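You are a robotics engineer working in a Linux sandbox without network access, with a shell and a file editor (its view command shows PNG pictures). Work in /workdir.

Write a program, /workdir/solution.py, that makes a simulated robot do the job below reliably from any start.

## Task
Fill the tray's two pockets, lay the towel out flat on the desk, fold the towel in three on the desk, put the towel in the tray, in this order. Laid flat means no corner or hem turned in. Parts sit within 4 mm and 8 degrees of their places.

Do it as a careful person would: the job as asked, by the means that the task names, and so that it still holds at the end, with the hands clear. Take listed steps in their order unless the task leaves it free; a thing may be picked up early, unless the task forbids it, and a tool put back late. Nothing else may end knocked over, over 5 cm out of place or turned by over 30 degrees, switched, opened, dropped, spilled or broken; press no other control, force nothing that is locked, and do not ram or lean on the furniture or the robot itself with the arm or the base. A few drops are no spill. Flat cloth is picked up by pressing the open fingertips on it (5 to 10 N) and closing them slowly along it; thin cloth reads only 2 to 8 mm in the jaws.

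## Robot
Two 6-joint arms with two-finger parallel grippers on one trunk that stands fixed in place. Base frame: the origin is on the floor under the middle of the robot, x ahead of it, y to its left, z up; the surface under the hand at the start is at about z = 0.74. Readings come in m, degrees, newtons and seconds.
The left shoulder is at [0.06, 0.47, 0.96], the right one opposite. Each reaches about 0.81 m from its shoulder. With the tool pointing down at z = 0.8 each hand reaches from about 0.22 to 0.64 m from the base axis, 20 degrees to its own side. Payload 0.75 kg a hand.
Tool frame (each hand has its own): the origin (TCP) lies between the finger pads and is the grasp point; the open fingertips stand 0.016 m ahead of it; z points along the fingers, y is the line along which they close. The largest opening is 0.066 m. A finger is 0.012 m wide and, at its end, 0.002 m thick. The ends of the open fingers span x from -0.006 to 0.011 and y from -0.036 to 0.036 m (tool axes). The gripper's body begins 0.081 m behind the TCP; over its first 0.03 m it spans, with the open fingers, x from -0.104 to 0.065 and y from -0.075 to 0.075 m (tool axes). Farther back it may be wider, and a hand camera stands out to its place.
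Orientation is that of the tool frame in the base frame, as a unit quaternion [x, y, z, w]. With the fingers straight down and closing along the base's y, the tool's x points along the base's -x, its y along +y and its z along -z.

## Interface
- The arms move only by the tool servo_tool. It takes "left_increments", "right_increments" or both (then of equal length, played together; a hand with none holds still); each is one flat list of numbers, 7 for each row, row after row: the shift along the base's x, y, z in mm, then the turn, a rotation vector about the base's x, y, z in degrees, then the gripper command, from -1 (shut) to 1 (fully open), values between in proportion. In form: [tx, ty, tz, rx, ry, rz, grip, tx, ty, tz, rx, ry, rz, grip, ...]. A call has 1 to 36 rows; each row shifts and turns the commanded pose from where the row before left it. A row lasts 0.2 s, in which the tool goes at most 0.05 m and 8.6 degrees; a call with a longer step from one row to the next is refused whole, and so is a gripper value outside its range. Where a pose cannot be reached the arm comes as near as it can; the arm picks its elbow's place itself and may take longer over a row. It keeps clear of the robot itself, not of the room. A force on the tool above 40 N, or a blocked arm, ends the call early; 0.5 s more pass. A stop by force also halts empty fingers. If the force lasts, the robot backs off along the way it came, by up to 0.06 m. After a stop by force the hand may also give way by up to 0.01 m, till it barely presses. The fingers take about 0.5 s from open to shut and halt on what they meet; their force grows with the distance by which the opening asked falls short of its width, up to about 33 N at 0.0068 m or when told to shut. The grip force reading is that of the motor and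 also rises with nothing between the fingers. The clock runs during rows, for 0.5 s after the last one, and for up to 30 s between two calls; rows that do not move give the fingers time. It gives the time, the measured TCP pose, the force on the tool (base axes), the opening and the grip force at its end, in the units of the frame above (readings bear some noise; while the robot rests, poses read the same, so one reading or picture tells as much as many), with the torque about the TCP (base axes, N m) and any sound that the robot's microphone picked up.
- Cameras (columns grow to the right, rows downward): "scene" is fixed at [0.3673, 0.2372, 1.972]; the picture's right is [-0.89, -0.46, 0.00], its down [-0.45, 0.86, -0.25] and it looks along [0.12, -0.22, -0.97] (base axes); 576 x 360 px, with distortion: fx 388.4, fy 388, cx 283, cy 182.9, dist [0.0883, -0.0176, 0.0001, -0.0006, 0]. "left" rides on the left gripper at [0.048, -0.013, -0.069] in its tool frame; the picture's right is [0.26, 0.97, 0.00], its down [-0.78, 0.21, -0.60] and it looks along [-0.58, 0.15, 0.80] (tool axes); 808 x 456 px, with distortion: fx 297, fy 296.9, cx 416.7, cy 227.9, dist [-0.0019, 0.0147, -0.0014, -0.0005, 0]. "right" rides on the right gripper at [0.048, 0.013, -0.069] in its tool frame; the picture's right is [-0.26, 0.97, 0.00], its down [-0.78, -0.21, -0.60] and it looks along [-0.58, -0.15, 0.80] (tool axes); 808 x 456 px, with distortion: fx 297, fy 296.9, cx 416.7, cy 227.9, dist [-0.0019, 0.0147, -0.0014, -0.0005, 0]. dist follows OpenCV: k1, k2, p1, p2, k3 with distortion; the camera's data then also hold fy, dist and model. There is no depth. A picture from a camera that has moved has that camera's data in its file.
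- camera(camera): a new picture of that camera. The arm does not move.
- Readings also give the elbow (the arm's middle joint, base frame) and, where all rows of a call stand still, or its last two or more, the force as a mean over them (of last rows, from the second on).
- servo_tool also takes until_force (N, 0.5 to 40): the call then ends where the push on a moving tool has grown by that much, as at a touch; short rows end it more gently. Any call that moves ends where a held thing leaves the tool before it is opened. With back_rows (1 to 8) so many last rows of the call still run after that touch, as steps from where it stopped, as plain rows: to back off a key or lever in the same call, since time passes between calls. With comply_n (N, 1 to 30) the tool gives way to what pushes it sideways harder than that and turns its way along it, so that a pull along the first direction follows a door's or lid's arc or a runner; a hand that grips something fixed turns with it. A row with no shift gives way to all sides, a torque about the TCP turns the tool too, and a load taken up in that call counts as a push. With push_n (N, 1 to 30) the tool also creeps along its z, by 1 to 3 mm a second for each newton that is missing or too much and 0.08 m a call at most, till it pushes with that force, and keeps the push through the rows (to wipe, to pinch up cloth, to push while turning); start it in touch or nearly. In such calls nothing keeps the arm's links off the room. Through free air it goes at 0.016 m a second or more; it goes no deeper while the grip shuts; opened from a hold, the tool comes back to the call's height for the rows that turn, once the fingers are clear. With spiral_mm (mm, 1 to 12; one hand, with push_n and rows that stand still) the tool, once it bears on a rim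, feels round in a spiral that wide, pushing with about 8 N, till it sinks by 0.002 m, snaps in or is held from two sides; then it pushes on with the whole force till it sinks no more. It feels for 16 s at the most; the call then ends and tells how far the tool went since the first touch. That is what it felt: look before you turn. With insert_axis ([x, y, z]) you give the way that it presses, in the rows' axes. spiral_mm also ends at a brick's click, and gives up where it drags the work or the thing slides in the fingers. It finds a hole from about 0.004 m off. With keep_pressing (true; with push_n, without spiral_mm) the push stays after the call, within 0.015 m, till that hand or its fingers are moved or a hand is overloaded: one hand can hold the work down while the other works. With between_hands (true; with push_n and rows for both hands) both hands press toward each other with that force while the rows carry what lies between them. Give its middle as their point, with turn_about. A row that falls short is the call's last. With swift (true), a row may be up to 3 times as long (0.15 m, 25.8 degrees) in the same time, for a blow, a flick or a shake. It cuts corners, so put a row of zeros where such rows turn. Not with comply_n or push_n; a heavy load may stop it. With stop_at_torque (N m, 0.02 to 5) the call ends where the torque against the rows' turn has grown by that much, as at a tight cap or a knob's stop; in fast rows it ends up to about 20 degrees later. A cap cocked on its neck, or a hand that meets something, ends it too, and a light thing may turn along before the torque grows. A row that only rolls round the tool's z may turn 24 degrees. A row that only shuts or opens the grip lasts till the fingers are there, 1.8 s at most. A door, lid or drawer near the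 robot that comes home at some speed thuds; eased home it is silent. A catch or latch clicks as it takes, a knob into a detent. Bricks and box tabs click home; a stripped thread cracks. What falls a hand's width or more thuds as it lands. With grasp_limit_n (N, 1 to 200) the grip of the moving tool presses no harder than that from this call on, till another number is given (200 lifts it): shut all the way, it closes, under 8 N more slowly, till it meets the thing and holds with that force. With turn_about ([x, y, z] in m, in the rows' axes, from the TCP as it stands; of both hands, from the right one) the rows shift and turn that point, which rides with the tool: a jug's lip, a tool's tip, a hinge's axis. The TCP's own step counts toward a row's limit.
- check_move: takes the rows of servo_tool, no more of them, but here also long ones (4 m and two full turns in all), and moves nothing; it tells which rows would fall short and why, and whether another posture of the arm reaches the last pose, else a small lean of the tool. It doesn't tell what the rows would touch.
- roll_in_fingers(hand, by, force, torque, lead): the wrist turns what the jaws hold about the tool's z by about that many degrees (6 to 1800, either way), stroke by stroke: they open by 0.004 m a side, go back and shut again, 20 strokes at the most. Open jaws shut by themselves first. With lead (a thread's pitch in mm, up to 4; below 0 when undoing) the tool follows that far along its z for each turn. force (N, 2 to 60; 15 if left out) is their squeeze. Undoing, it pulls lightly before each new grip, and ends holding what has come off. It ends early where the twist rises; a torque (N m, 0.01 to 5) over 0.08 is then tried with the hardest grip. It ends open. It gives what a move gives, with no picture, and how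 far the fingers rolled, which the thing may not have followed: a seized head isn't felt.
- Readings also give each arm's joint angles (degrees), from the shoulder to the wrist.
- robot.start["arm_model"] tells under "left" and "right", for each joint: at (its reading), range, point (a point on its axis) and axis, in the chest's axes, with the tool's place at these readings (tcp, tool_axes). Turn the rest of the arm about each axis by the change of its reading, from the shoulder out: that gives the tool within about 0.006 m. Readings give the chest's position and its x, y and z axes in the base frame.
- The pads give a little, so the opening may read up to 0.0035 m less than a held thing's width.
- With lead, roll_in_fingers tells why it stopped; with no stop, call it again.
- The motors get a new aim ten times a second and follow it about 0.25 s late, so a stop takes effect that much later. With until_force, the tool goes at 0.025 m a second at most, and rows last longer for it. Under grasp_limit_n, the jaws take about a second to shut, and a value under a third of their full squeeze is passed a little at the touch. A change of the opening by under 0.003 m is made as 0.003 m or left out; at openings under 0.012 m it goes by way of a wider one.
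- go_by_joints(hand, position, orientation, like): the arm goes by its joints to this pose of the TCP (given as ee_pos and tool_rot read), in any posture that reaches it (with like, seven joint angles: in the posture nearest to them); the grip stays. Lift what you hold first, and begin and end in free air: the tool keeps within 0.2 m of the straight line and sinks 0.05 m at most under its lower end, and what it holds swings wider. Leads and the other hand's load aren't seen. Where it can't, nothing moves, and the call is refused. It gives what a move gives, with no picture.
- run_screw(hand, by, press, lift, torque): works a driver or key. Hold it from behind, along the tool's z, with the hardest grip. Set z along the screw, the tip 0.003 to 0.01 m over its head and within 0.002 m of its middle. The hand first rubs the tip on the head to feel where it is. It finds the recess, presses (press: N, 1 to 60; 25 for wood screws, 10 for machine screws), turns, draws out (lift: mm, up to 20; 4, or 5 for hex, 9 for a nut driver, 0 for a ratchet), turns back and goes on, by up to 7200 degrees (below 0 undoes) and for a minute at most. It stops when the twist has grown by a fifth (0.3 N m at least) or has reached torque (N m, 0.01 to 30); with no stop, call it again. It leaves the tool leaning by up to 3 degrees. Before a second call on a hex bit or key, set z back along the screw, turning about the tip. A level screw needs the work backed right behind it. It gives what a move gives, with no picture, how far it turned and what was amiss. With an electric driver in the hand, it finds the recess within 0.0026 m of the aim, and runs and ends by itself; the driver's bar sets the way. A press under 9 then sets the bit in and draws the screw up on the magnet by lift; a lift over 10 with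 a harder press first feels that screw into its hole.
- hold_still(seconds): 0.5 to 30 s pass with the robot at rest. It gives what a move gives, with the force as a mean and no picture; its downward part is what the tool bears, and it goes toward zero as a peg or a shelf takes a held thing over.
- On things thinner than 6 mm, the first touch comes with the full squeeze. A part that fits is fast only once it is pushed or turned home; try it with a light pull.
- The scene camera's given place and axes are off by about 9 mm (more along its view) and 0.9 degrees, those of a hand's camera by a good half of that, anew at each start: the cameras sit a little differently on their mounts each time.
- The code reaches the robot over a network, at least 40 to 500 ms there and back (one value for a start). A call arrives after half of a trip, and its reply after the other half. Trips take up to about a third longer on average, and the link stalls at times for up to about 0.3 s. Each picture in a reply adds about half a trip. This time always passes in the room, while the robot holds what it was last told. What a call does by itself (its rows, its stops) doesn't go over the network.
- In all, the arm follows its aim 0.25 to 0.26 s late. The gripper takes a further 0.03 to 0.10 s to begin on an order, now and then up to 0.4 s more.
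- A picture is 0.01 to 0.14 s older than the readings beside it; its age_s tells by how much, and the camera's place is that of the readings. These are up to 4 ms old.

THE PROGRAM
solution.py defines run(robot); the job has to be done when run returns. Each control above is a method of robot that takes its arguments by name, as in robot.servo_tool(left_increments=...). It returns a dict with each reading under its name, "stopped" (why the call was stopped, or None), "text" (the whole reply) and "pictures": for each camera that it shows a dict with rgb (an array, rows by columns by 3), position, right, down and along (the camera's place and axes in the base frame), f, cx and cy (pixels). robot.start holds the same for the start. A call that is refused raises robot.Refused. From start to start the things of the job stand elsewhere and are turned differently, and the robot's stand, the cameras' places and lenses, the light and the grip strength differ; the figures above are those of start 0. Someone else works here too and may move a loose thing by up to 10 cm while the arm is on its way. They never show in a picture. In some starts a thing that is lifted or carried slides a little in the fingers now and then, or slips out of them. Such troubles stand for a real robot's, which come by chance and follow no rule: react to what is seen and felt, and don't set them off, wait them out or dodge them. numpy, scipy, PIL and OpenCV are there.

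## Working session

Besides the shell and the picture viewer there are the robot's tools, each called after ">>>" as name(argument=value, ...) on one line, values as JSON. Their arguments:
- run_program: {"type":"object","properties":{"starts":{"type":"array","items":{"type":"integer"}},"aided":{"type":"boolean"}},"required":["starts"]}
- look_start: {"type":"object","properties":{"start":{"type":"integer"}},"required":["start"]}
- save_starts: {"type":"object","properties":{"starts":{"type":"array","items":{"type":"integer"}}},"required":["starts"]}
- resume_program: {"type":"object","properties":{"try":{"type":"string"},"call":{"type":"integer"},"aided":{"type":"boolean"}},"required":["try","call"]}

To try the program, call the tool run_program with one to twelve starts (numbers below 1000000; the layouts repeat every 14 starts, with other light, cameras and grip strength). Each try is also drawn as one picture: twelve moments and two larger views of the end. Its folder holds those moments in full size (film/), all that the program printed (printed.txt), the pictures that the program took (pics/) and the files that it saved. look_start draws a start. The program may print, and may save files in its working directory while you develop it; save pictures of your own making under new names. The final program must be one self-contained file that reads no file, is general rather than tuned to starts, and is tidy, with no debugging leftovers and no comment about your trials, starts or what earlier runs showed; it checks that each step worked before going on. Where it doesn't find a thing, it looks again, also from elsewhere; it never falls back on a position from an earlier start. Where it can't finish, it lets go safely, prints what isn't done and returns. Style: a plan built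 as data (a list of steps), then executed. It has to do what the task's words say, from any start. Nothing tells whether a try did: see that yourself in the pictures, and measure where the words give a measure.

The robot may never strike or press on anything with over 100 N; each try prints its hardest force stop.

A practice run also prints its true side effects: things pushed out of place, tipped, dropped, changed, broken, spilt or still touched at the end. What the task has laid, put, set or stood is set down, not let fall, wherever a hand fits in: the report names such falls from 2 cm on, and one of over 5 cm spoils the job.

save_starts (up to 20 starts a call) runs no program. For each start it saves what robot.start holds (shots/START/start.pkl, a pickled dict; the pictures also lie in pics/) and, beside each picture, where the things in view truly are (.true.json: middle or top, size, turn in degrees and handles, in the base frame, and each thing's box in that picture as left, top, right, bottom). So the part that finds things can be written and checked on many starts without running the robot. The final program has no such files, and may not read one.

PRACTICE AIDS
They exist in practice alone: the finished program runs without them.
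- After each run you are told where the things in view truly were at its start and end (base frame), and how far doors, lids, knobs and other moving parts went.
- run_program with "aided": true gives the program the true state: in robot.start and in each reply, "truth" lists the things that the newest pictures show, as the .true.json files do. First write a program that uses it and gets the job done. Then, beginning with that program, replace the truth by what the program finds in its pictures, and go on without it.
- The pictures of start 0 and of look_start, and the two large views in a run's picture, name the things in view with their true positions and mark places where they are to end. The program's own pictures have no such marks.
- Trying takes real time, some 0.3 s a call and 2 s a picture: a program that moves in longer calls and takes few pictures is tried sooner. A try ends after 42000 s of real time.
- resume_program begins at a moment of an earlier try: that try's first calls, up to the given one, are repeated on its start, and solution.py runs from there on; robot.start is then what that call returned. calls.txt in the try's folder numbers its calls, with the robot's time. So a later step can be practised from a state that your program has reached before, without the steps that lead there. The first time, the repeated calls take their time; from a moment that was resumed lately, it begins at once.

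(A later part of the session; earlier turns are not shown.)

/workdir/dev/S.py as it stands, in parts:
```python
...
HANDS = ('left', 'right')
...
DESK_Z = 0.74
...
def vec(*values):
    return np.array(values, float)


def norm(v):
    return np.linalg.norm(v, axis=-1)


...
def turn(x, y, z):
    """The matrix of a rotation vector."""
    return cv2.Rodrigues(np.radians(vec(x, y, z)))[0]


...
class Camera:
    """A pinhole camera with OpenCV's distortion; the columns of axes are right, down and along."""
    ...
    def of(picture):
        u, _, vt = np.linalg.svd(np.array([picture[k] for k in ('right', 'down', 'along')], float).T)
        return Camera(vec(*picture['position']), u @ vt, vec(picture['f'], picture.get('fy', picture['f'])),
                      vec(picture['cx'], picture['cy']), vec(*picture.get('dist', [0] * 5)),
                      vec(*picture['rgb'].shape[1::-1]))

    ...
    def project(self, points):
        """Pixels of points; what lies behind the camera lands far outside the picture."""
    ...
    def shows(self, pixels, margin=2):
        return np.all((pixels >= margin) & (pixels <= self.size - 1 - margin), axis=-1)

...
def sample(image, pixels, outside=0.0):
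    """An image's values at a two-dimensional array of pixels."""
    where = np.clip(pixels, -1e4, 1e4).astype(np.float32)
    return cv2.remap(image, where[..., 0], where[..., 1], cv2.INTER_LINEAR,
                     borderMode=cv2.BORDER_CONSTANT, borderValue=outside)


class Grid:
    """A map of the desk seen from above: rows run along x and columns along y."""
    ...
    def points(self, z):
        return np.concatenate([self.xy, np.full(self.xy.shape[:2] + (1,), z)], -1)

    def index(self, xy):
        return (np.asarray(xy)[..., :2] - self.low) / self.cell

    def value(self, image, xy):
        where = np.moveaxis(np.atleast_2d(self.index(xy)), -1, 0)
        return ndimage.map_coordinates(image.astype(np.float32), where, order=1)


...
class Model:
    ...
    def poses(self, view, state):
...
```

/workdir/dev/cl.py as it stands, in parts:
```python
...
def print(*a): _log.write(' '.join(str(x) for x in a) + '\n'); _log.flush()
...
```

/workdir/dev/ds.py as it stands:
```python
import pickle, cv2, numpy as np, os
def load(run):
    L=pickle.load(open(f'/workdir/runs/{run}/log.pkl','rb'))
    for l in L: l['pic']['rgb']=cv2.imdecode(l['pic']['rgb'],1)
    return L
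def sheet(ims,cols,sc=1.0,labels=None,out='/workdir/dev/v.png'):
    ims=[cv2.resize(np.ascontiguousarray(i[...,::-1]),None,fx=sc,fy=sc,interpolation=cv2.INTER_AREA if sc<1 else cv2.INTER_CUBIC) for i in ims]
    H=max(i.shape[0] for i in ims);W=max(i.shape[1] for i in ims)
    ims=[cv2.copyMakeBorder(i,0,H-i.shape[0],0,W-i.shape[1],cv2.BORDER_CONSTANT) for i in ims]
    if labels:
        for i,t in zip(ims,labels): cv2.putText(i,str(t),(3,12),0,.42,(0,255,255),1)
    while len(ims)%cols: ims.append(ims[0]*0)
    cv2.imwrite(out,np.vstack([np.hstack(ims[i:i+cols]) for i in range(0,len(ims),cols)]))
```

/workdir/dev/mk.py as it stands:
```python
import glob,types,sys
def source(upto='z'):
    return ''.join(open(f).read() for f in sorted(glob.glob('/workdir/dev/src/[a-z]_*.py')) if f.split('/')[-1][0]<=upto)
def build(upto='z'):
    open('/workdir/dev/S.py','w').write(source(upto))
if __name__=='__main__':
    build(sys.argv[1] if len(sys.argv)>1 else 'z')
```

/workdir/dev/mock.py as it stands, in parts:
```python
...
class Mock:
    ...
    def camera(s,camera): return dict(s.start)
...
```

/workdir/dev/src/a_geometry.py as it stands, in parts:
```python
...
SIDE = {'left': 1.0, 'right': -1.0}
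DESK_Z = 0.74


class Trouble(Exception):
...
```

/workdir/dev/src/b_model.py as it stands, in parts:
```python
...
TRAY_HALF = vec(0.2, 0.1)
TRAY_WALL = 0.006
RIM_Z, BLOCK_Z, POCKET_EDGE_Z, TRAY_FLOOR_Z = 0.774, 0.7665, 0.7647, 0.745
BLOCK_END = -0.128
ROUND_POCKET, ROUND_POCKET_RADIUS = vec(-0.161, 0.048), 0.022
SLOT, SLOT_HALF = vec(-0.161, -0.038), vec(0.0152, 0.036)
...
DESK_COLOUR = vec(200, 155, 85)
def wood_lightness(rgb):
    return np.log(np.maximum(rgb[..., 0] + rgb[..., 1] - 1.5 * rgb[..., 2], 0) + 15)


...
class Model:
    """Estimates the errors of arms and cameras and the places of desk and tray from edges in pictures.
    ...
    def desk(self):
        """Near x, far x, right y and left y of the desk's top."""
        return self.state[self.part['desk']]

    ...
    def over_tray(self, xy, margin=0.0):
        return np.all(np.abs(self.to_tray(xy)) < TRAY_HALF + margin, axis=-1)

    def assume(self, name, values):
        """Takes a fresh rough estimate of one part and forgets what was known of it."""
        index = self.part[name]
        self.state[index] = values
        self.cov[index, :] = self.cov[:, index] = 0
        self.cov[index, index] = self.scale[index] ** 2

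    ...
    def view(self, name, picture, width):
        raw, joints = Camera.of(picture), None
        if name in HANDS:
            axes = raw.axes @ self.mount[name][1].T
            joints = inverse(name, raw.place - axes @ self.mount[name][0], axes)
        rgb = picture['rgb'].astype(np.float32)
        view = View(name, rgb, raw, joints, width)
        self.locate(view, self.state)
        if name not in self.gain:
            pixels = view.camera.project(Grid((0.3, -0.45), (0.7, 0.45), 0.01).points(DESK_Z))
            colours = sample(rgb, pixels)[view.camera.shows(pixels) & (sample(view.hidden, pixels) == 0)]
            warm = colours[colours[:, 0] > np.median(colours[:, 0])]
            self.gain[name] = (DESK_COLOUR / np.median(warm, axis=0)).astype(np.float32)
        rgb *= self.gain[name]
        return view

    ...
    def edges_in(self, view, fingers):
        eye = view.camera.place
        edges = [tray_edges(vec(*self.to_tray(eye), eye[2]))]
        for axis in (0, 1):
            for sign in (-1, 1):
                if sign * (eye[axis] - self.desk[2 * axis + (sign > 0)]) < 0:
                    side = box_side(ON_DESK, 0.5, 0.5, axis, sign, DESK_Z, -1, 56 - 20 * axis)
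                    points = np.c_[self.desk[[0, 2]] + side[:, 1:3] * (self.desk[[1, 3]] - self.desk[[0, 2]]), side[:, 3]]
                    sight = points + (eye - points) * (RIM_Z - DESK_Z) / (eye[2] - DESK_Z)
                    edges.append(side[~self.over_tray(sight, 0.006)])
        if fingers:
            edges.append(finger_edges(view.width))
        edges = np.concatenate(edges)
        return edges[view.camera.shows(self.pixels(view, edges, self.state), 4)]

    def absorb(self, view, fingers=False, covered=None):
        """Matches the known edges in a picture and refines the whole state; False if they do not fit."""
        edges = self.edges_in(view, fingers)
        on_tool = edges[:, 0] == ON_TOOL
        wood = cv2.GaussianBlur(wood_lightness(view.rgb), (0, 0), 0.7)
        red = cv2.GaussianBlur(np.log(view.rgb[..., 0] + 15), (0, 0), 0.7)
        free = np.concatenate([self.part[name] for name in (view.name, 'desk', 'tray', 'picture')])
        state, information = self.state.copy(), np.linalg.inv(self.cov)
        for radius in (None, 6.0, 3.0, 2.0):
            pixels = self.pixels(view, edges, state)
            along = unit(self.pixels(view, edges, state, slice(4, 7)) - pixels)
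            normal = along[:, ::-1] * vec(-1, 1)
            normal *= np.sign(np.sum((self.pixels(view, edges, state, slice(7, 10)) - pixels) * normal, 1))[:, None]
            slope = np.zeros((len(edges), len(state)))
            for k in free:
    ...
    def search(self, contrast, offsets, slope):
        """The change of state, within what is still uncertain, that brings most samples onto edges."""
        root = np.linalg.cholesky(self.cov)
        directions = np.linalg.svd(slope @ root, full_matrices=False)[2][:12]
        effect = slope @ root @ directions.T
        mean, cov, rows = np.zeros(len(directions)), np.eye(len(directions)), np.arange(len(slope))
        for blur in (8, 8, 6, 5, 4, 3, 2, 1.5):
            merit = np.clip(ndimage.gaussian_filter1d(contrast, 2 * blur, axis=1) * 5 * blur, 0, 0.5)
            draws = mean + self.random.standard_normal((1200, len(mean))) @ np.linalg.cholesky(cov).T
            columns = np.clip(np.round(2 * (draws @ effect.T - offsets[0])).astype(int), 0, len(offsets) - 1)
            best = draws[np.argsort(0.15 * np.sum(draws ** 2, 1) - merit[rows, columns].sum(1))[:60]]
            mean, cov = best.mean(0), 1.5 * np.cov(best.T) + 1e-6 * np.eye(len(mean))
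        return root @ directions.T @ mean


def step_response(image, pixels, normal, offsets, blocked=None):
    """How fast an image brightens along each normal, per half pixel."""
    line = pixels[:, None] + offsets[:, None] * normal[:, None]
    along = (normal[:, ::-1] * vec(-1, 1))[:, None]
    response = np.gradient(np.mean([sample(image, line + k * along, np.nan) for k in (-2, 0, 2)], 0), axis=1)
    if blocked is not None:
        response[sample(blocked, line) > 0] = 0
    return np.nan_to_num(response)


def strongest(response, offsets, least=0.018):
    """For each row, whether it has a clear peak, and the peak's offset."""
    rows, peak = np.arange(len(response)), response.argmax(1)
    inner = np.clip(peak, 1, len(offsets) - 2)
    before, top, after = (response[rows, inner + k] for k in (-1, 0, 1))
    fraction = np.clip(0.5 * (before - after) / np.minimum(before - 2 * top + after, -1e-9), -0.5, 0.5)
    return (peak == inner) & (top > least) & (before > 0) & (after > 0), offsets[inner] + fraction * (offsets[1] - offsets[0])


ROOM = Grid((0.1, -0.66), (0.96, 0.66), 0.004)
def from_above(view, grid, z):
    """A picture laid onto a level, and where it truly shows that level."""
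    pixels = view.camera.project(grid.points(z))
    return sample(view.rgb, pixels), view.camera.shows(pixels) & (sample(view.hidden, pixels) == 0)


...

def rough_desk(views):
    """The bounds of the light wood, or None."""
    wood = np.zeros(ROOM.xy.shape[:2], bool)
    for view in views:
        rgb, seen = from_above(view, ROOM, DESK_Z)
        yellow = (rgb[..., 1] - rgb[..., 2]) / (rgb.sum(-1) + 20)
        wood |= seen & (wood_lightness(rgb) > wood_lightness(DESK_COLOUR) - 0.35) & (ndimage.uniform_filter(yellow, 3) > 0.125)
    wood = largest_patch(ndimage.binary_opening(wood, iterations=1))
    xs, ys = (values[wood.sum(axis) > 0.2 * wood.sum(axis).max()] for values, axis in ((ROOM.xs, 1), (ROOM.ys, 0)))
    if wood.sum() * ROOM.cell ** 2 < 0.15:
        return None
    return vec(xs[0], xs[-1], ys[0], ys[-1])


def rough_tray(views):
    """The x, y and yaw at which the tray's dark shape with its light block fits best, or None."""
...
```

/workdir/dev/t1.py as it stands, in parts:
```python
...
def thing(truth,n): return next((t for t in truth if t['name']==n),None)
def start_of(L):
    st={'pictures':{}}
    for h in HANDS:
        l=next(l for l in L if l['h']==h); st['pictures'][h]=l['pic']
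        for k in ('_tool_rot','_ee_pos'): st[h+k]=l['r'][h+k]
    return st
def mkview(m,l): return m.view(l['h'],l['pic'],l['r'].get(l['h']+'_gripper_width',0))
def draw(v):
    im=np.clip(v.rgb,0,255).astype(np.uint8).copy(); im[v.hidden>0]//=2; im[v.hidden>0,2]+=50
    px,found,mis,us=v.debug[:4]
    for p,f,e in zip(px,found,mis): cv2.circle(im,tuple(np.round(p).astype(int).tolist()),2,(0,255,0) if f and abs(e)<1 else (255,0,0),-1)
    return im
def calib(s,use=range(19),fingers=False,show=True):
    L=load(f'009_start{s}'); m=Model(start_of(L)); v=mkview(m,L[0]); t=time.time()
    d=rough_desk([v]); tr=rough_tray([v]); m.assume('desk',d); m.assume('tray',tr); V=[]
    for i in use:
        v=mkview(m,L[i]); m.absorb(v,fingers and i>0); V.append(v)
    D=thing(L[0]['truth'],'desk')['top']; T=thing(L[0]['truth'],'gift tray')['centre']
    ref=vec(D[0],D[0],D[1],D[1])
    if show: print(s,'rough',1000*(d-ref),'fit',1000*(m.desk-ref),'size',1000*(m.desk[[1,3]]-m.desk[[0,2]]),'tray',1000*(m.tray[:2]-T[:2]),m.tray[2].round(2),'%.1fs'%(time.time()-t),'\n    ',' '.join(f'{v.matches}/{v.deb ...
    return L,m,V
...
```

View /workdir/dev/v.png

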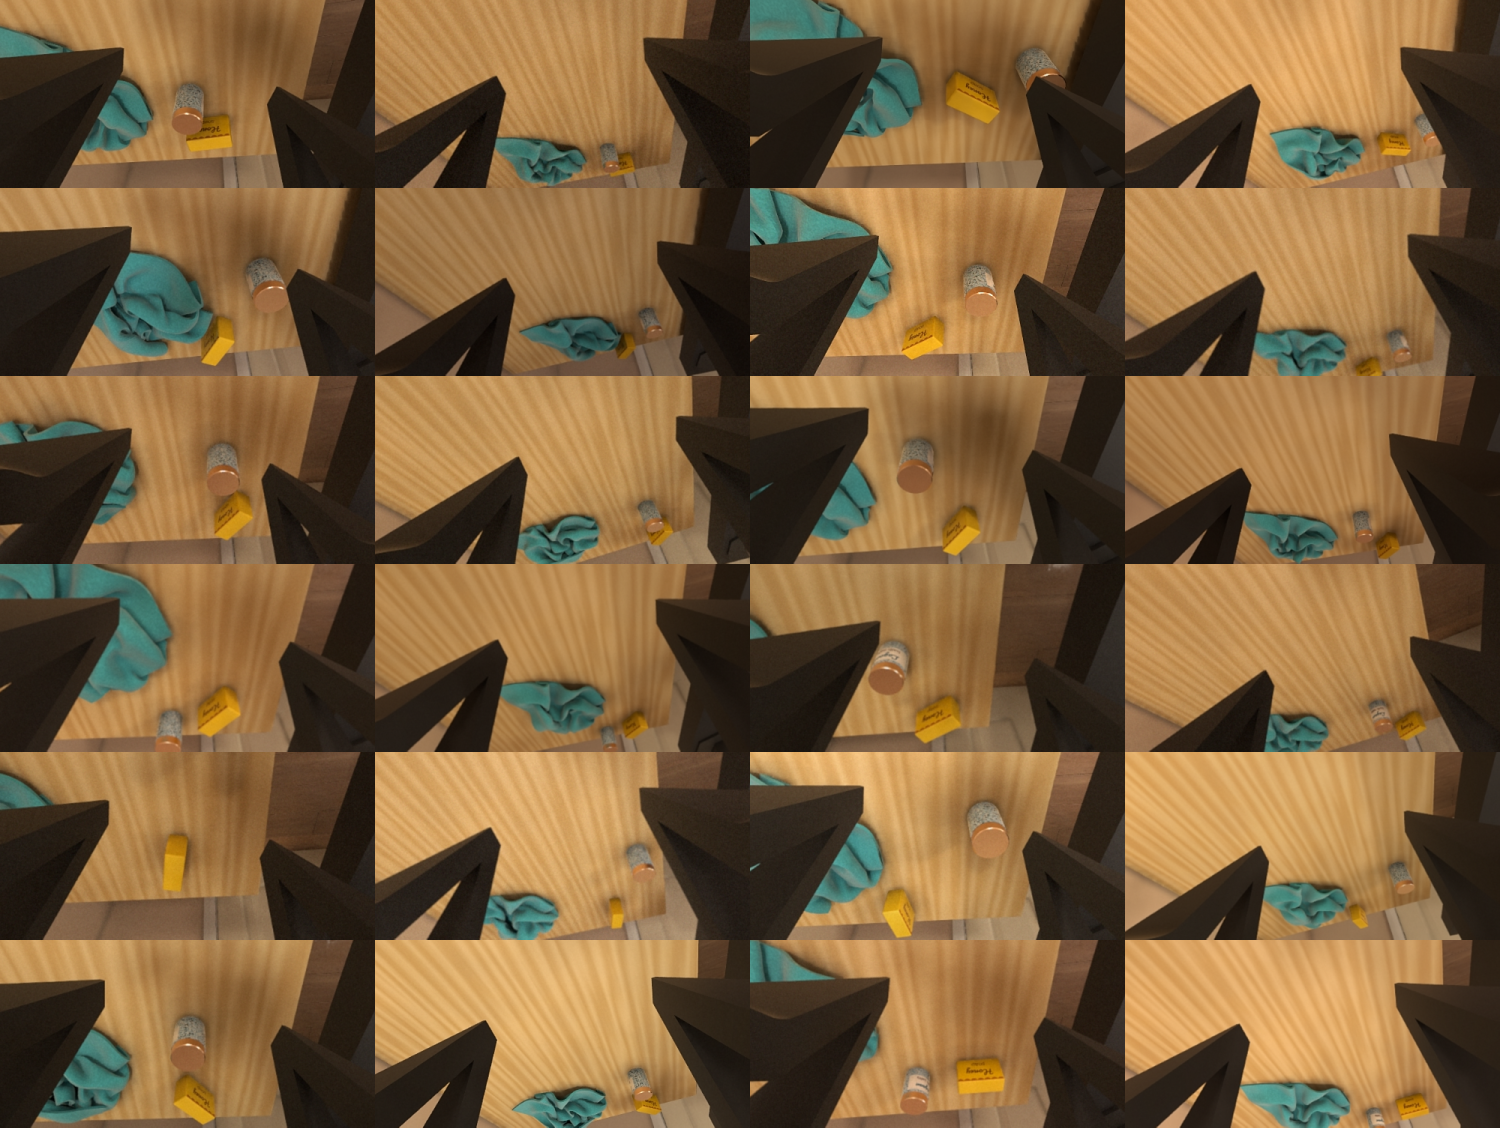

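```bash
cd /workdir; python3 - <<'E'
import re
s=open('dev/src/b_model.py').read()
i=s.index('def rough_desk')
s=s[:i]+'''def rough_tray(view):
    """The x, y and yaw at which the tray's dark shape with its light block fits best, or None."""
    rgb, seen = from_above(view, ROOM, BLOCK_Z)
    light = (seen * np.clip((wood_lightness(rgb / (ndimage.percentile_filter(rgb[..., 0], 85, (1, 1))[..., None] * 0 + 1)) - wood_lightness(DESK_COLOUR) + 0.4) / 0.3, -1, 1)).astype(np.float32)
    patch = Grid((-0.26, -0.26), (0.261, 0.261), ROOM.cell)
    best = (0.0, None)
    for yaw in range(-180, 180, 4):
        own = patch.xy @ turn(0, 0, yaw)[:2, :2]
        inside, block = np.all(np.abs(own) < TRAY_HALF, -1), own[..., 0] < BLOCK_END
        border = np.all(np.abs(own) < TRAY_HALF + 0.025, -1) & ~inside
        areas = ((inside & ~block, -0.5), (inside & block, 0.15), (border, 0.35))
        score = cv2.filter2D(light, -1, sum(weight * area / area.sum() for area, weight in areas),
                             borderType=cv2.BORDER_CONSTANT)
        if score.max() > best[0]:
            best = (score.max(), vec(*ROOM.xy.reshape(-1, 2)[score.argmax()], yaw))
    return best[1] if best[0] > 0.4 else None
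'''
open('/tmp/x.py','w').write(s)
E
cat > /tmp/a.py <<'E'
import sys; sys.path.insert(0,'/workdir/dev')
from t1 import *
ims=[]
for s in (20,22,25,28,31,30):
    L=load(f'009_start{s}'); m=Model(start_of(L)); v=mkview(m,L[0])
    rgb,seen=from_above(v,ROOM,BLOCK_Z); w=wood_lightness(rgb)-wood_lightness(DESK_COLOUR)
    T=thing(L[0]['truth'],'gift tray')['centre']
    f=lambda x,y:(ROOM.value(w,vec(T[0]+x,T[1]+y))[0].round(2),np.array([ROOM.value(rgb[...,k],vec(T[0]+x,T[1]+y))[0] for k in range(3)]).round())
    print(s,'bay',f(0,0),f(.1,.03),'block',f(-.14,0),'out',f(0,.14),f(.25,0),'floor',f(0,-.25))
    ims+=[np.clip(rgb,0,255).astype(np.uint8),np.dstack([np.clip(180+w*150,0,255).astype(np.uint8)]*3)]
sheet(ims,4,1.1)
E
python3 /tmp/a.py
```

```text
20 bay (np.float32(-0.5), array([124.,  84.,  51.], dtype=float32)) (np.float32(-0.72), array([96., 64., 38.], dtype=float32)) block (np.float32(-0.13), array([191., 149.,  95.], dtype=float32)) out (np.float32(0.04), array([211., 165.,  93.], dtype=float32)) (np.float32(-0.16), array([166., 123.,  65.], dtype=float32)) floor (np.float32(-0.47), array([129.,  93.,  56.], dtype=float32))
22 bay (np.float32(-0.57), array([117.,  78.,  49.], dtype=float32)) (np.float32(-0.67), array([105.,  73.,  45.], dtype=float32)) block (np.float32(0.03), array([210., 159.,  90.], dtype=float32)) out (np.float32(0.01), array([199., 153.,  82.], dtype=float32)) (np.float32(-2.78), array([0., 0., 0.], dtype=float32)) floor (np.float32(-1.0), array([68., 45., 25.], dtype=float32))
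25 bay (np.float32(-0.59), array([111.,  72.,  41.], dtype=float32)) (np.float32(-0.74), array([91., 58., 32.], dtype=float32)) block (np.float32(-0.11), array([187., 140.,  82.], dtype=float32)) out (np.float32(-0.05), array([187., 141.,  75.], dtype=float32)) (np.float32(-0.22), array([157., 118.,  64.], dtype=float32)) floor (np.float32(-0.54), array([113.,  74.,  40.], dtype=float32))
28 bay (np.float32(-0.47), array([129.,  85.,  51.], dtype=float32)) (np.float32(-0.55), array([113.,  72.,  40.], dtype=float32)) block (np.float32(0.05), array([229., 181., 114.], dtype=float32)) out (np.float32(-0.15), array([170., 127.,  69.], dtype=float32)) (np.float32(-0.07), array([179., 130.,  65.], dtype=float32)) floor (np.float32(-0.44), array([127.,  83.,  45.], dtype=float32))
31 bay (np.float32(-0.52), array([121.,  79.,  47.], dtype=float32)) (np.float32(-0.69), array([97., 61., 34.], dtype=float32)) block (np.float32(0.05), array([213., 169.,  95.], dtype=float32)) out (np.float32(0.05), array([211., 164.,  90.], dtype=float32)) (np.float32(-0.08), array([180., 136.,  72.], dtype=float32)) floor (np.float32(-0.53), array([111.,  71.,  37.], dtype=float32))
30 bay (np.float32(-0.58), array([117.,  81.,  52.], dtype=float32)) (np.float32(-0.73), array([103.,  76.,  52.], dtype=float32)) block (np.float32(0.07), array([220., 164.,  92.], dtype=float32)) out (np.float32(0.03), array([211., 165.,  94.], dtype=float32)) (np.float32(-2.78), array([0., 0., 0.], dtype=float32)) floor (np.float32(-2.78), array([0., 0., 0.], dtype=float32))
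```

View /workdir/dev/v.png

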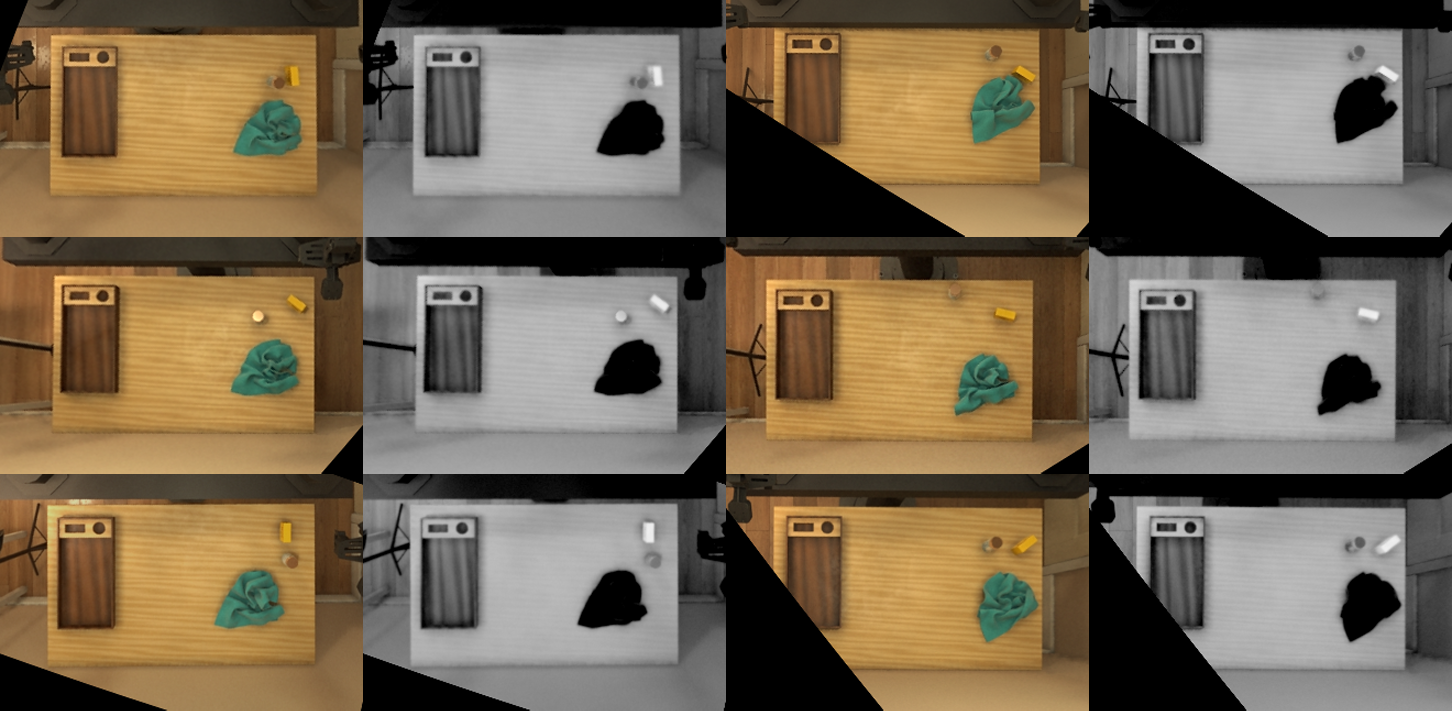

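```bash
cd /workdir; python3 - <<'E'
s=open('dev/src/b_model.py').read()
i=s.index('def rough_desk')
s=s[:i]+'''def rough_tray(view):
    """The x, y and yaw at which the tray's pattern of dark and light wood fits best, or None."""
    rgb, seen = from_above(view, ROOM, BLOCK_Z)
    light = seen * np.clip((wood_lightness(rgb) - wood_lightness(DESK_COLOUR) + 0.3) / 0.25, -1, 1)
    patch = Grid((-0.26, -0.26), (0.261, 0.261), ROOM.cell)
    best = (0.0, None)
    for yaw in range(-180, 180, 3):
        own = patch.xy @ turn(0, 0, yaw)[:2, :2]
        whole, inside, around = (np.all(np.abs(own) < TRAY_HALF + k, -1) for k in (0, -TRAY_WALL, 0.025))
        pockets = (norm(own - ROUND_POCKET) < ROUND_POCKET_RADIUS) | np.all(np.abs(own - SLOT) < SLOT_HALF, -1)
        block = inside & (own[..., 0] < BLOCK_END)
        areas = ((whole & ~block, -0.35), (pockets, -0.15), (block & ~pockets, 0.2), (around & ~whole, 0.3))
        pattern = sum(weight * area / area.sum() for area, weight in areas)
        score = cv2.filter2D(light.astype(np.float32), -1, pattern, borderType=cv2.BORDER_CONSTANT)
        if score.max() > best[0]:
            best = (score.max(), vec(*ROOM.xy.reshape(-1, 2)[score.argmax()], yaw))
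    print(best)
    return best[1] if best[0] > 0.5 else None


def rough_desk(view, ignored):
    """The bounds of the desk: on each side, the line along which the light wood ends most clearly."""
    rgb, seen = from_above(view, ROOM, DESK_Z)
    usable = ndimage.binary_erosion(seen, iterations=4) & ~ignored
    bounds = []
    for axis, values in enumerate((ROOM.xs, ROOM.ys)):
        rise = ndimage.gaussian_filter(wood_lightness(rgb), 1.5, order=(1 - axis, axis))
        middle = usable & (np.abs(ROOM.xy[..., 1 - axis] - (0.0, 0.5)[axis]) < (0.4, 0.22)[axis])
        profile = np.sum(np.clip(rise, -0.06, 0.06) * middle, 1 - axis) / (middle.sum(1 - axis) + 10)
        offset = values - values.mean()
        bounds += [values[np.argmax(profile * (offset < -0.15))], values[np.argmin(profile * (offset > 0.15))]]
    return vec(*bounds)
'''
s=s.replace('''            pixels = view.camera.project(Grid((0.3, -0.45), (0.7, 0.45), 0.01).points(DESK_Z))
            colours = sample(rgb, pixels)[view.camera.shows(pixels) & (sample(view.hidden, pixels) == 0)]
''','''            colours, seen = from_above(view, Grid((0.3, -0.45), (0.7, 0.45), 0.01), DESK_Z)
            colours = colours[seen]
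''')
open('dev/src/b_model.py','w').write(s)
s=open('dev/t1.py').read()
s=s.replace("d=rough_desk([v]); tr=rough_tray([v]); m.assume('desk',d); m.assume('tray',tr); V=[]","m.assume('tray',rough_tray(v)); d=rough_desk(v,m.over_tray(ROOM.xy,0.02)); m.assume('desk',d); V=[]; mkview(m,L[3]); mkview(m,L[4])")
open('dev/t1.py','w').write(s)
E
cat > /tmp/a.py <<'E'
import sys; sys.path.insert(0,'/workdir/dev')
from t1 import *
out={};ims=[]
for s in range(20,32):
    L=load(f'009_start{s}')
    for h in HANDS:
        st=np.array([l['pic']['rgb'][...,0] for l in L[:19] if l['h']==h]).astype(np.float32)
        mx=np.sort(st,0)[-2]; bg=np.percentile(mx,90)
        mask=ndimage.binary_opening(cv2.GaussianBlur(mx,(0,0),1)<0.5*bg,iterations=2)
        out[s,h]=(mask,mx); ims.append(np.dstack([mx,mx,mask*255]).astype(np.uint8))
pickle.dump(out,open('/tmp/fm.pkl','wb')); sheet(ims,6,0.33)
E
python3 /tmp/a.py
```

```text
(no output)
```

View /workdir/dev/v.png

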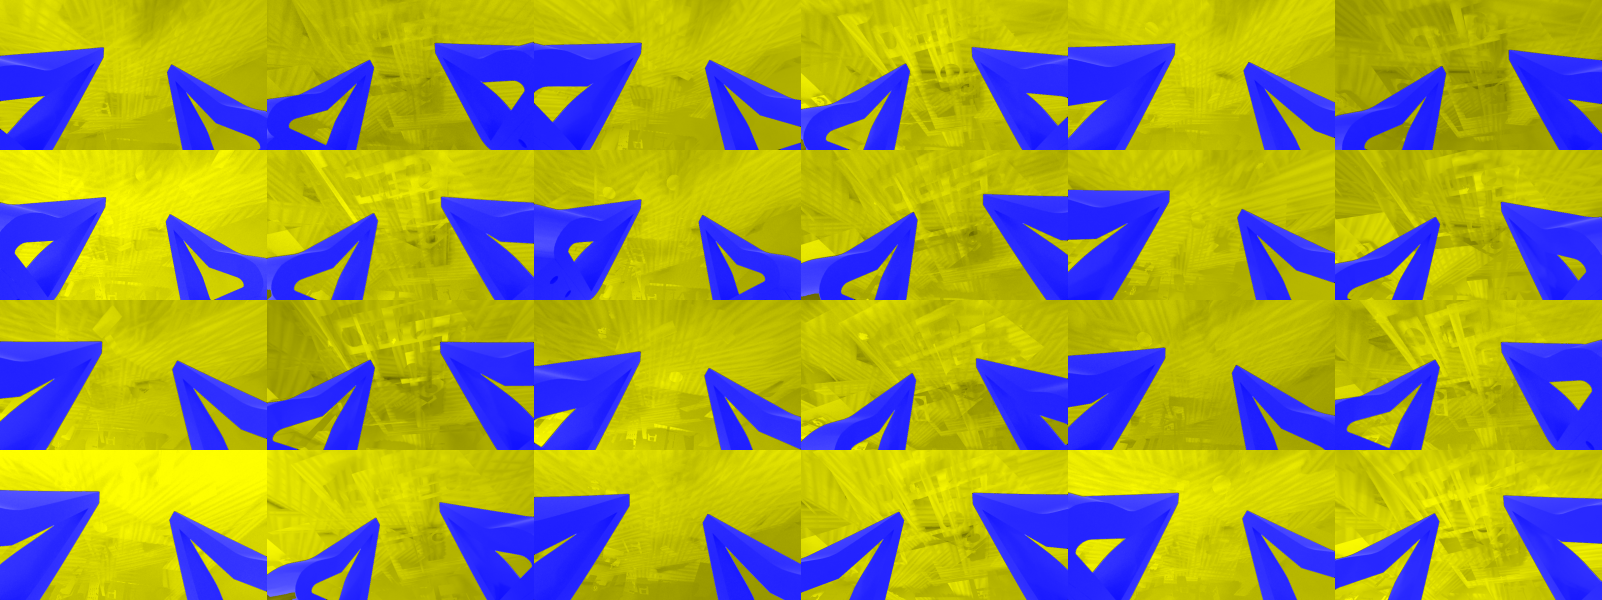

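```bash
cd /workdir; cat > /tmp/a.py <<'E'
import sys; sys.path.insert(0,'/workdir/dev')
from t1 import *
import t1
FM=pickle.load(open('/tmp/fm.pkl','rb')); cur=[0]
old=Model.locate
def locate(self,view,state):
    view.camera, view.tool = self.poses(view, state)
    view.hidden=np.zeros(view.rgb.shape[:2],np.uint8) if view.name=='scene' else cv2.dilate(ndimage.binary_fill_holes(FM[cur[0],view.name][0]).astype(np.uint8),np.ones((7,7),np.uint8))
Model.locate=locate
out={}
for s in range(20,32):
    cur[0]=s; L,m,V=calib(s)
    for h in HANDS:
        i=m.part[h]; e=m.state[i]; sd=np.sqrt(np.diag(m.cov))[i]
        print('    ',h[0],'dq',e[:6],'sh',e[6:9]*1e3,'mr',e[9:12],'mt',e[12:]*1e3,'sd',sd[9:12],sd[12:]*1e3,'nom',m.mount[h][0]*1e3)
        out[s,h]=(m.mount[h],e[9:],m.cov[np.ix_(i[9:],i[9:])],Camera.of(next(l for l in L if l['h']==h)['pic']))
pickle.dump(out,open('/tmp/mounts.pkl','wb'))
sheet([draw(v) for v in V[:16]],4,0.5)
E
python3 /tmp/a.py | cut -c1-230
```

```text
(np.float32(0.7311345), array([ 0.47, -0.34,  0.  ]))
20 rough [-279.  317. -498.  490.] fit [-290.41  307.99 -495.44  499.67] size [598.41 995.11] tray [ 6.69 -0.5 ] 0.07 4.5s 
     278/292 66/74 108/149 81/82 53/68 38/38 45/45 37/37 67/89 87/93 129/147 112/145 148/167 76/106 221/224 65/73 156/178 113/118 93/111
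     l dq [ 1.14  0.37 -0.15 -3.9   0.61  0.19] sh [9.62 1.55 4.25] mr [-0.06 -0.08 -0.09] mt [0.17 0.6  2.62] sd [0.08 0.35 0.47] [0.59 0.83 1.91] nom [ 48.75 -12.41 -69.82]
     r dq [ 0.09 -0.15  0.82 -0.26 -0.72 -4.51] sh [9.11 1.74 9.54] mr [-0.22  0.17 -0.3 ] mt [-1.88  1.26 -0.02] sd [0.06 0.35 0.47] [0.36 0.61 1.72] nom [ 48.39  11.92 -69.52]
(np.float32(0.6612243), array([ 0.39, -0.36,  0.  ]))
21 rough [-289.  287. -522.  466.] fit [-281.81  298.24 -516.3   490.03] size [ 580.05 1006.33] tray [ 11.95 -14.49] -0.2 4.9s 
     262/292 56/58 65/141 67/68 42/67 38/40 0/44 38/39 70/102 79/125 0/159 100/140 92/179 52/103 0/253 45/48 0/214 89/89 71/132
     l dq [ 0.1   0.25 -0.25 -0.7   0.64  2.7 ] sh [-1.35 -6.73  6.43] mr [-0.16  0.21 -0.  ] mt [-2.97 -2.52  2.16] sd [0.08 0.35 0.47] [0.63 0.8  2.06] nom [ 48.07 -12.02 -70.17]
     r dq [ 0.24  0.33 -0.07  0.09 -0.5  -1.2 ] sh [ -0.36 -15.76  18.05] mr [0.05 0.04 0.01] mt [ 6.53 -0.22 -0.1 ] sd [0.1  0.36 0.47] [0.69 0.93 3.8 ] nom [ 48.48  12.22 -69.26]
(np.float32(0.60326946), array([ 0.42, -0.34,  0.  ]))
22 rough [-265.  319. -506.  478.] fit [-275.55  308.19 -510.42  494.87] size [ 583.73 1005.29] tray [32.85 -9.09] -0.21 4.9s 
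     207/237 58/60 75/148 65/69 41/70 39/42 34/46 37/38 0/107 91/128 0/165 110/145 102/184 73/102 0/259 48/68 0/234 91/114 77/140
     l dq [ 0.05 -0.01 -0.11 -0.63 -0.16 -3.24] sh [ 3.25 -1.24  4.57] mr [-0.34 -0.14  0.24] mt [-4.43 -4.21  6.87] sd [0.08 0.35 0.47] [0.67 0.86 2.06] nom [ 48.14 -12.98 -69.63]
     r dq [ 0.18  0.49 -0.1   1.61 -2.29 -3.98] sh [ -2.79 -12.86   5.97] mr [-0.64  1.18  0.87] mt [13.92 -9.42 -8.13] sd [0.12 0.36 0.47] [1.07 1.2  2.64] nom [ 47.83  12.33 -69.44]
(np.float32(0.70162284), array([ 0.45, -0.33,  0.  ]))
23 rough [-291.  293. -486.  494.] fit [-296.91  298.7  -493.28  497.51] size [595.61 990.79] tray [0.81 1.59] -0.05 4.8s 
     210/244 59/65 108/147 77/77 62/74 32/35 44/48 39/39 42/92 93/112 127/148 129/144 147/167 92/110 216/230 66/68 167/190 92/101 91/114
     l dq [ 0.48  0.04  0.12 -1.76 -0.55  2.31] sh [-1.1   2.72  0.07] mr [-0.15  0.06 -0.11] mt [ 1.9  -0.78 -4.12] sd [0.08 0.35 0.47] [0.58 0.87 1.92] nom [ 48.04 -12.34 -70.27]
     r dq [ 0.29  0.07  0.23 -1.18  1.97 -0.62] sh [ 9.54  3.76 -3.79] mr [ 0.29 -0.01 -0.16] mt [ 0.04 -2.67 -8.26] sd [0.06 0.35 0.47] [0.34 0.61 1.7 ] nom [ 48.73  12.82 -69.5 ]
(np.float32(0.68710244), array([ 0.44, -0.34,  0.  ]))
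24 rough [-299.  281. -502.  470.] fit [-295.6   299.92 -492.72  496.91] size [595.52 989.63] tray [2.86 2.31] 0.17 4.5s 
     202/255 57/61 116/153 77/83 51/78 36/37 48/52 39/39 59/84 82/106 127/146 126/136 162/173 88/108 224/234 68/74 191/205 91/106 109/131
     l dq [ 0.69  0.08  0.27 -2.84 -0.54  0.18] sh [ 1.8   2.29 -1.14] mr [-0.56 -0.   -0.04] mt [ 6.53 -2.4  -9.41] sd [0.08 0.36 0.47] [0.61 0.92 1.97] nom [ 47.99 -12.44 -69.72]
     r dq [-0.42  0.06 -0.05  1.38  0.63  2.86] sh [ 5.29  1.03 -2.29] mr [-0.2   0.04  0.4 ] mt [ 0.08 -9.71 -4.14] sd [0.06 0.35 0.46] [0.32 0.59 1.75] nom [ 48.16  12.61 -69.92]
(np.float32(0.68522334), array([ 0.47, -0.34,  0.  ]))
25 rough [-267.  305. -498.  470.] fit [-288.51  305.55 -501.91  488.2 ] size [594.06 990.1 ] tray [ 7.68 -7.5 ] -0.08 4.3s 
     276/292 67/72 117/145 85/93 51/67 35/44 46/46 37/37 56/94 138/174 130/159 120/145 143/160 87/105 214/225 65/69 165/191 107/117 97/126
     l dq [-0.76 -0.1  -0.06  2.67  1.41  0.88] sh [13.6  -2.89 -2.62] mr [-0.52  0.1   0.05] mt [-6.09  1.64  2.34] sd [0.08 0.35 0.47] [0.58 0.7  1.87] nom [ 48.18 -12.37 -70.25]
     r dq [ 0.78  0.26  0.07 -2.05 -1.54 -3.66] sh [ 4.47 -5.79 -1.28] mr [-0.14 -0.18 -0.37] mt [ 2.58  5.95 -4.73] sd [0.06 0.35 0.46] [0.35 0.6  1.66] nom [ 49.37  12.   -69.56]
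(np.float32(0.72352123), array([ 0.45, -0.34,  0.  ]))
26 rough [-319.  289. -498.  482.] fit [-298.17  296.31 -498.01  494.77] size [594.48 992.78] tray [-2.71 -2.57] 0.01 4.4s 
     208/236 62/62 136/153 81/82 61/73 36/42 33/45 33/36 74/100 105/157 105/142 120/143 151/174 90/104 221/230 69/69 156/189 87/110 95/124
     l dq [-0.49 -0.2   0.19  1.07  0.16  2.15] sh [ 1.9   1.18 -6.19] mr [-0.37  0.06  0.01] mt [-6.6  -0.52  1.49] sd [0.08 0.35 0.47] [0.59 0.76 2.  ] nom [ 48.16 -11.89 -70.21]
     r dq [-0.33 -0.1   0.41  1.17 -0.51 -5.29] sh [-1.74 -3.11 -7.81] mr [-0.06 -0.08 -0.31] mt [ -5.12  -0.82 -10.75] sd [0.06 0.35 0.47] [0.33 0.54 2.02] nom [ 48.69  11.95 -69.85]
(np.float32(0.692295), array([ 0.49, -0.38,  3.  ]))
27 rough [-305.  283. -500.  476.] fit [-304.13  296.62 -500.56  497.73] size [600.75 998.29] tray [-4.91 -2.56] 0.07 4.4s 
     223/254 16/16 111/132 86/87 56/66 30/35 59/66 40/40 73/76 161/181 124/182 135/143 99/155 101/114 187/242 73/81 143/223 81/83 109/155
     l dq [-1.26 -0.29 -0.09  4.49  0.72  0.87] sh [-3.09  6.77  0.88] mr [ 0.13 -0.06 -0.06] mt [ 2.21 -2.93  4.08] sd [0.08 0.35 0.47] [0.67 0.84 2.19] nom [ 48.   -12.36 -69.8 ]
     r dq [ 0.61  0.04  0.17 -0.67 -0.22  7.08] sh [-1.35 -4.31  5.42] mr [-0.09 -0.5   0.07] mt [14.81 -1.46  1.18] sd [0.06 0.35 0.46] [0.35 0.71 1.88] nom [ 48.66  12.5  -69.21]
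(np.float32(0.6904192), array([ 0.49, -0.38,  0.  ]))
28 rough [-305.  287. -492.  496.] fit [-300.01  298.29 -500.7   499.21] size [598.3  999.91] tray [-1.3  -1.73] -0.07 4.1s 
     288/292 15/17 113/129 93/98 52/68 35/35 50/52 34/34 70/88 82/92 99/145 130/141 91/160 109/117 190/228 80/81 169/178 115/121 82/105
     l dq [ 0.83  0.29 -0.08 -3.38 -0.07  1.53] sh [-2.3   1.2   0.96] mr [-0.49  0.43  0.13] mt [0.77 4.13 3.58] sd [0.08 0.35 0.47] [0.62 0.81 2.05] nom [ 48.49 -11.83 -70.14]
     r dq [ 0.88  0.36 -0.45 -2.09  0.3  -0.13] sh [-1.02 -0.26  3.58] mr [-0.67  0.19  0.06] mt [-1.9   3.44 -1.55] sd [0.07 0.35 0.47] [0.36 0.62 1.82] nom [ 48.34  11.65 -69.36]
(np.float32(0.6657322), array([ 0.44, -0.33,  0.  ]))
29 rough [-299.  289. -486.  490.] fit [-300.45  298.8  -496.54  500.15] size [599.25 996.69] tray [-2.27 -1.01] 0.11 4.4s 
     223/243 65/67 117/147 82/84 52/66 35/40 45/48 30/36 66/86 93/117 122/160 122/147 142/173 89/103 223/244 62/70 179/212 100/116 99/142
     l dq [-0.1   0.08  0.13  0.02  0.8   2.12] sh [2.04 4.42 1.79] mr [ 0.03  0.19 -0.04] mt [-5.77  2.31  5.45] sd [0.08 0.35 0.47] [0.59 0.75 1.89] nom [ 48.23 -12.31 -70.61]
     r dq [-0.87 -0.48  0.35  2.77 -1.42 -1.32] sh [-4.31 -1.94  1.76] mr [-0.35  0.14 -0.08] mt [ 8.31 -1.76 -3.35] sd [0.06 0.35 0.46] [0.35 0.66 1.73] nom [ 48.3   12.78 -69.44]
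(np.float32(0.65017015), array([ 0.45, -0.34,  0.  ]))
30 rough [-295.  309. -498.  494.] fit [-295.81  307.43 -505.82  495.7 ] size [ 603.24 1001.51] tray [ 3.38 -5.81] 0.02 4.3s 
     211/229 63/67 103/144 80/80 42/67 34/41 37/48 36/38 72/84 169/177 123/157 129/147 131/163 93/115 133/226 66/74 130/192 112/122 100/123
     l dq [-0.37 -0.05 -0.2   1.18 -1.2   1.74] sh [-1.6   1.82  2.4 ] mr [-0.45 -0.18 -0.41] mt [-4.31  4.28 11.15] sd [0.07 0.35 0.47] [0.57 0.8  1.9 ] nom [ 48.24 -12.5  -70.  ]
     r dq [ 0.26  0.49 -0.02 -0.49 -1.11  2.89] sh [ 2.76 -7.11 14.74] mr [-0.19 -0.15  0.13] mt [-3.28  1.89 11.72] sd [0.07 0.35 0.47] [0.34 0.58 2.02] nom [ 48.22  11.75 -69.98]
(np.float32(0.6476765), array([ 0.46, -0.35,  0.  ]))
31 rough [-299.  305. -514.  478.] fit [-295.16  303.12 -503.35  490.81] size [598.28 994.15] tray [ 1.79 -7.71] -0.03 4.3s 
     216/236 61/61 113/145 83/87 63/69 36/39 44/47 36/36 67/78 129/176 97/156 113/142 106/158 87/102 220/228 60/61 179/196 85/93 96/109
     l dq [-0.43 -0.12 -0.08  1.4   0.1  -0.3 ] sh [ 2.45 -2.02  0.4 ] mr [-0.4  -0.1   0.01] mt [-4.85 -5.35  0.85] sd [0.07 0.35 0.47] [0.59 0.81 1.93] nom [ 47.72 -12.69 -70.66]
     r dq [ 0.57 -0.32  0.73 -1.75  1.29  3.26] sh [10.66 -4.77  4.81] mr [0.76 0.16 0.4 ] mt [-3.33  1.99  2.06] sd [0.06 0.35 0.47] [0.35 0.56 1.59] nom [ 48.28  12.63 -70.08]
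```

```bash
cd /workdir; python3 - <<'E'
s=open('dev/src/b_model.py').read()
s=s.replace('''        wood = cv2.GaussianBlur(wood_lightness(view.rgb), (0, 0), 0.7)
        red = cv2.GaussianBlur(np.log(view.rgb[..., 0] + 15), (0, 0), 0.7)
''','''        wood = cv2.GaussianBlur(np.exp(wood_lightness(view.rgb)), (0, 0), 0.7)
        red = cv2.GaussianBlur(view.rgb[..., 0] + 15, (0, 0), 0.7)
''')
s=s.replace('''    response = np.gradient(np.mean([sample(image, line + k * along, np.nan) for k in (-2, 0, 2)], 0), axis=1)
    if blocked is not None:
        response[sample(blocked, line) > 0] = 0
    return np.nan_to_num(response)
''','''    profile = np.mean([sample(image, line + k * along, np.nan) for k in (-2, 0, 2)], 0)
    level = ndimage.maximum_filter1d(np.nan_to_num(profile, nan=1.0), 25, axis=1)
    response = np.nan_to_num(np.gradient(profile, axis=1)) / level
    if blocked is not None:
        response[sample(blocked, line) > 0] = 0
    return response
''').replace('"""How fast an image brightens along each normal, per half pixel."""','"""How fast an image brightens along each normal, as a share of its lighter side per half pixel."""')
s=s.replace("if sign * (eye[axis] - self.desk[2 * axis + (sign > 0)]) < 0:","bound = self.desk[2 * axis + (sign > 0)]\n                if sign * (eye[axis] - bound) < 0 and (axis == 1 or bound > PLATFORM_END + 0.02):")
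s=s.replace("5 * blur, 0, 0.5)","5 * blur, 0, 0.4)").replace("least=0.018","least=0.015").replace("    print(best)\n","")
open('dev/src/b_model.py','w').write(s)
s=open('dev/src/a_geometry.py').read()
s=s.replace("DESK_Z = 0.74\n","DESK_Z = 0.74\nPLATFORM_END = 0.17\n")
open('dev/src/a_geometry.py','w').write(s)
E
sed -i 's/^        print(.    .,h\[0\].*$//' /tmp/a.py; cp /tmp/a.py dev/t2.py; python3 dev/t2.py | cut -c1-230
```

```text
20 rough [-279.  317. -498.  490.] fit [-290.05  306.13 -494.03  497.56] size [596.19 991.59] tray [6.92 0.33] 0.04 4.5s 
     279/292 65/74 121/149 81/82 53/68 38/38 45/45 37/37 51/88 88/93 128/144 118/144 149/167 86/107 221/223 66/72 160/176 113/119 100/111
21 rough [-289.  287. -522.  466.] fit [-289.    288.12 -505.24  493.23] size [577.12 998.48] tray [  8.21 -10.  ] 0.1 4.4s 
     198/236 52/54 109/137 57/57 35/59 29/30 0/40 37/37 69/85 67/85 102/139 98/129 130/162 74/94 208/236 46/52 141/157 74/74 65/86
22 rough [-265.  319. -506.  478.] fit [-265.    306.83 -502.35  492.63] size [571.83 994.98] tray [34.24 -5.88] 0.04 4.6s 
     145/181 52/52 91/140 61/68 0/55 27/30 33/46 38/38 0/91 63/83 0/179 93/127 78/170 71/93 0/251 48/68 0/157 73/99 0/136
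23 rough [-291.  293. -486.  494.] fit [-296.43  297.85 -492.34  496.7 ] size [594.28 989.05] tray [1.06 2.18] -0.07 4.5s 
     213/244 59/65 114/147 77/77 61/74 32/35 44/48 39/39 48/92 93/112 131/148 133/144 148/168 92/110 222/230 68/68 172/190 93/101 106/113
24 rough [-299.  281. -502.  470.] fit [-296.99  297.47 -494.78  493.95] size [594.47 988.73] tray [ 1.32 -0.42] 0.03 4.5s 
     229/255 57/62 119/154 79/82 68/75 36/37 47/51 39/39 66/88 85/106 137/142 124/136 146/172 91/107 227/232 68/73 193/205 94/106 115/132
25 rough [-267.  305. -498.  470.] fit [-288.2   304.7  -500.46  487.63] size [592.89 988.09] tray [ 7.82 -6.36] -0.07 4.8s 
     270/292 67/72 118/145 86/93 50/67 36/44 46/46 37/37 61/94 144/174 130/159 123/146 141/160 86/104 216/225 68/68 166/191 107/117 108/126
26 rough [-319.  289. -498.  482.] fit [-318.99  296.15 -496.72  493.34] size [615.14 990.06] tray [-1.47 -1.86] 0.05 4.7s 
     216/236 53/53 124/140 61/61 40/49 23/27 45/47 33/36 81/85 119/124 113/132 122/126 146/165 90/96 221/229 69/69 142/144 86/93 80/83
27 rough [-305.  283. -500.  476.] fit [-301.52  295.14 -497.02  494.76] size [596.66 991.78] tray [-3.22 -1.95] 0.01 4.8s 
     216/254 15/15 93/133 88/88 57/66 29/35 66/66 39/40 73/76 165/180 147/180 134/142 146/155 94/114 221/243 75/82 202/218 81/83 142/155
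28 rough [-305.  287. -492.  496.] fit [-300.57  295.08 -494.18  498.78] size [595.65 992.96] tray [-2.1   0.87] -0.06 4.5s 
     281/292 15/17 97/129 94/98 53/67 35/35 48/48 34/34 58/87 84/92 131/142 133/138 145/159 111/115 218/226 79/79 174/178 115/121 96/106
29 rough [-299.  289. -486.  490.] fit [-298.95  296.03 -494.14  496.74] size [594.98 990.88] tray [-0.89  0.43] 0.04 4.5s 
     220/243 65/68 117/147 82/84 52/65 35/40 44/48 31/36 48/84 105/117 144/158 135/145 165/173 88/103 224/245 64/69 187/213 100/115 124/143
30 rough [-295.  309. -498.  494.] fit [-295.46  306.15 -504.18  494.47] size [601.61 998.66] tray [ 2.81 -4.93] -0.08 4.2s 
     217/229 63/67 83/145 80/81 41/67 34/41 36/46 38/38 69/82 160/177 91/155 126/147 127/162 84/115 111/226 64/74 131/192 116/121 107/123
31 rough [-299.  305. -514.  478.] fit [-295.07  299.42 -501.19  488.65] size [594.49 989.84] tray [ 1.69 -6.41] -0.06 4.1s 
     216/236 61/61 123/144 83/87 65/71 36/39 43/47 36/36 63/80 141/175 139/156 122/142 136/157 86/102 227/227 61/61 177/195 87/94 109/110
```

```bash
cd /workdir; sed -i 's/^for s in range(20,32):/for s in (list(map(int,sys.argv[1:])) or range(20,32)):/; s/^sheet.*/sheet([draw(V[i]) for i in (0,2,4,12)],2,1.0)/' dev/t2.py; python3 dev/t2.py 22 | cut -c1-230
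```

```text
22 rough [-265.  319. -506.  478.] fit [-265.    306.83 -502.35  492.63] size [571.83 994.98] tray [34.24 -5.88] 0.04 4.8s 
     145/181 52/52 91/140 61/68 0/55 27/30 33/46 38/38 0/91 63/83 0/179 93/127 78/170 71/93 0/251 48/68 0/157 73/99 0/136
```

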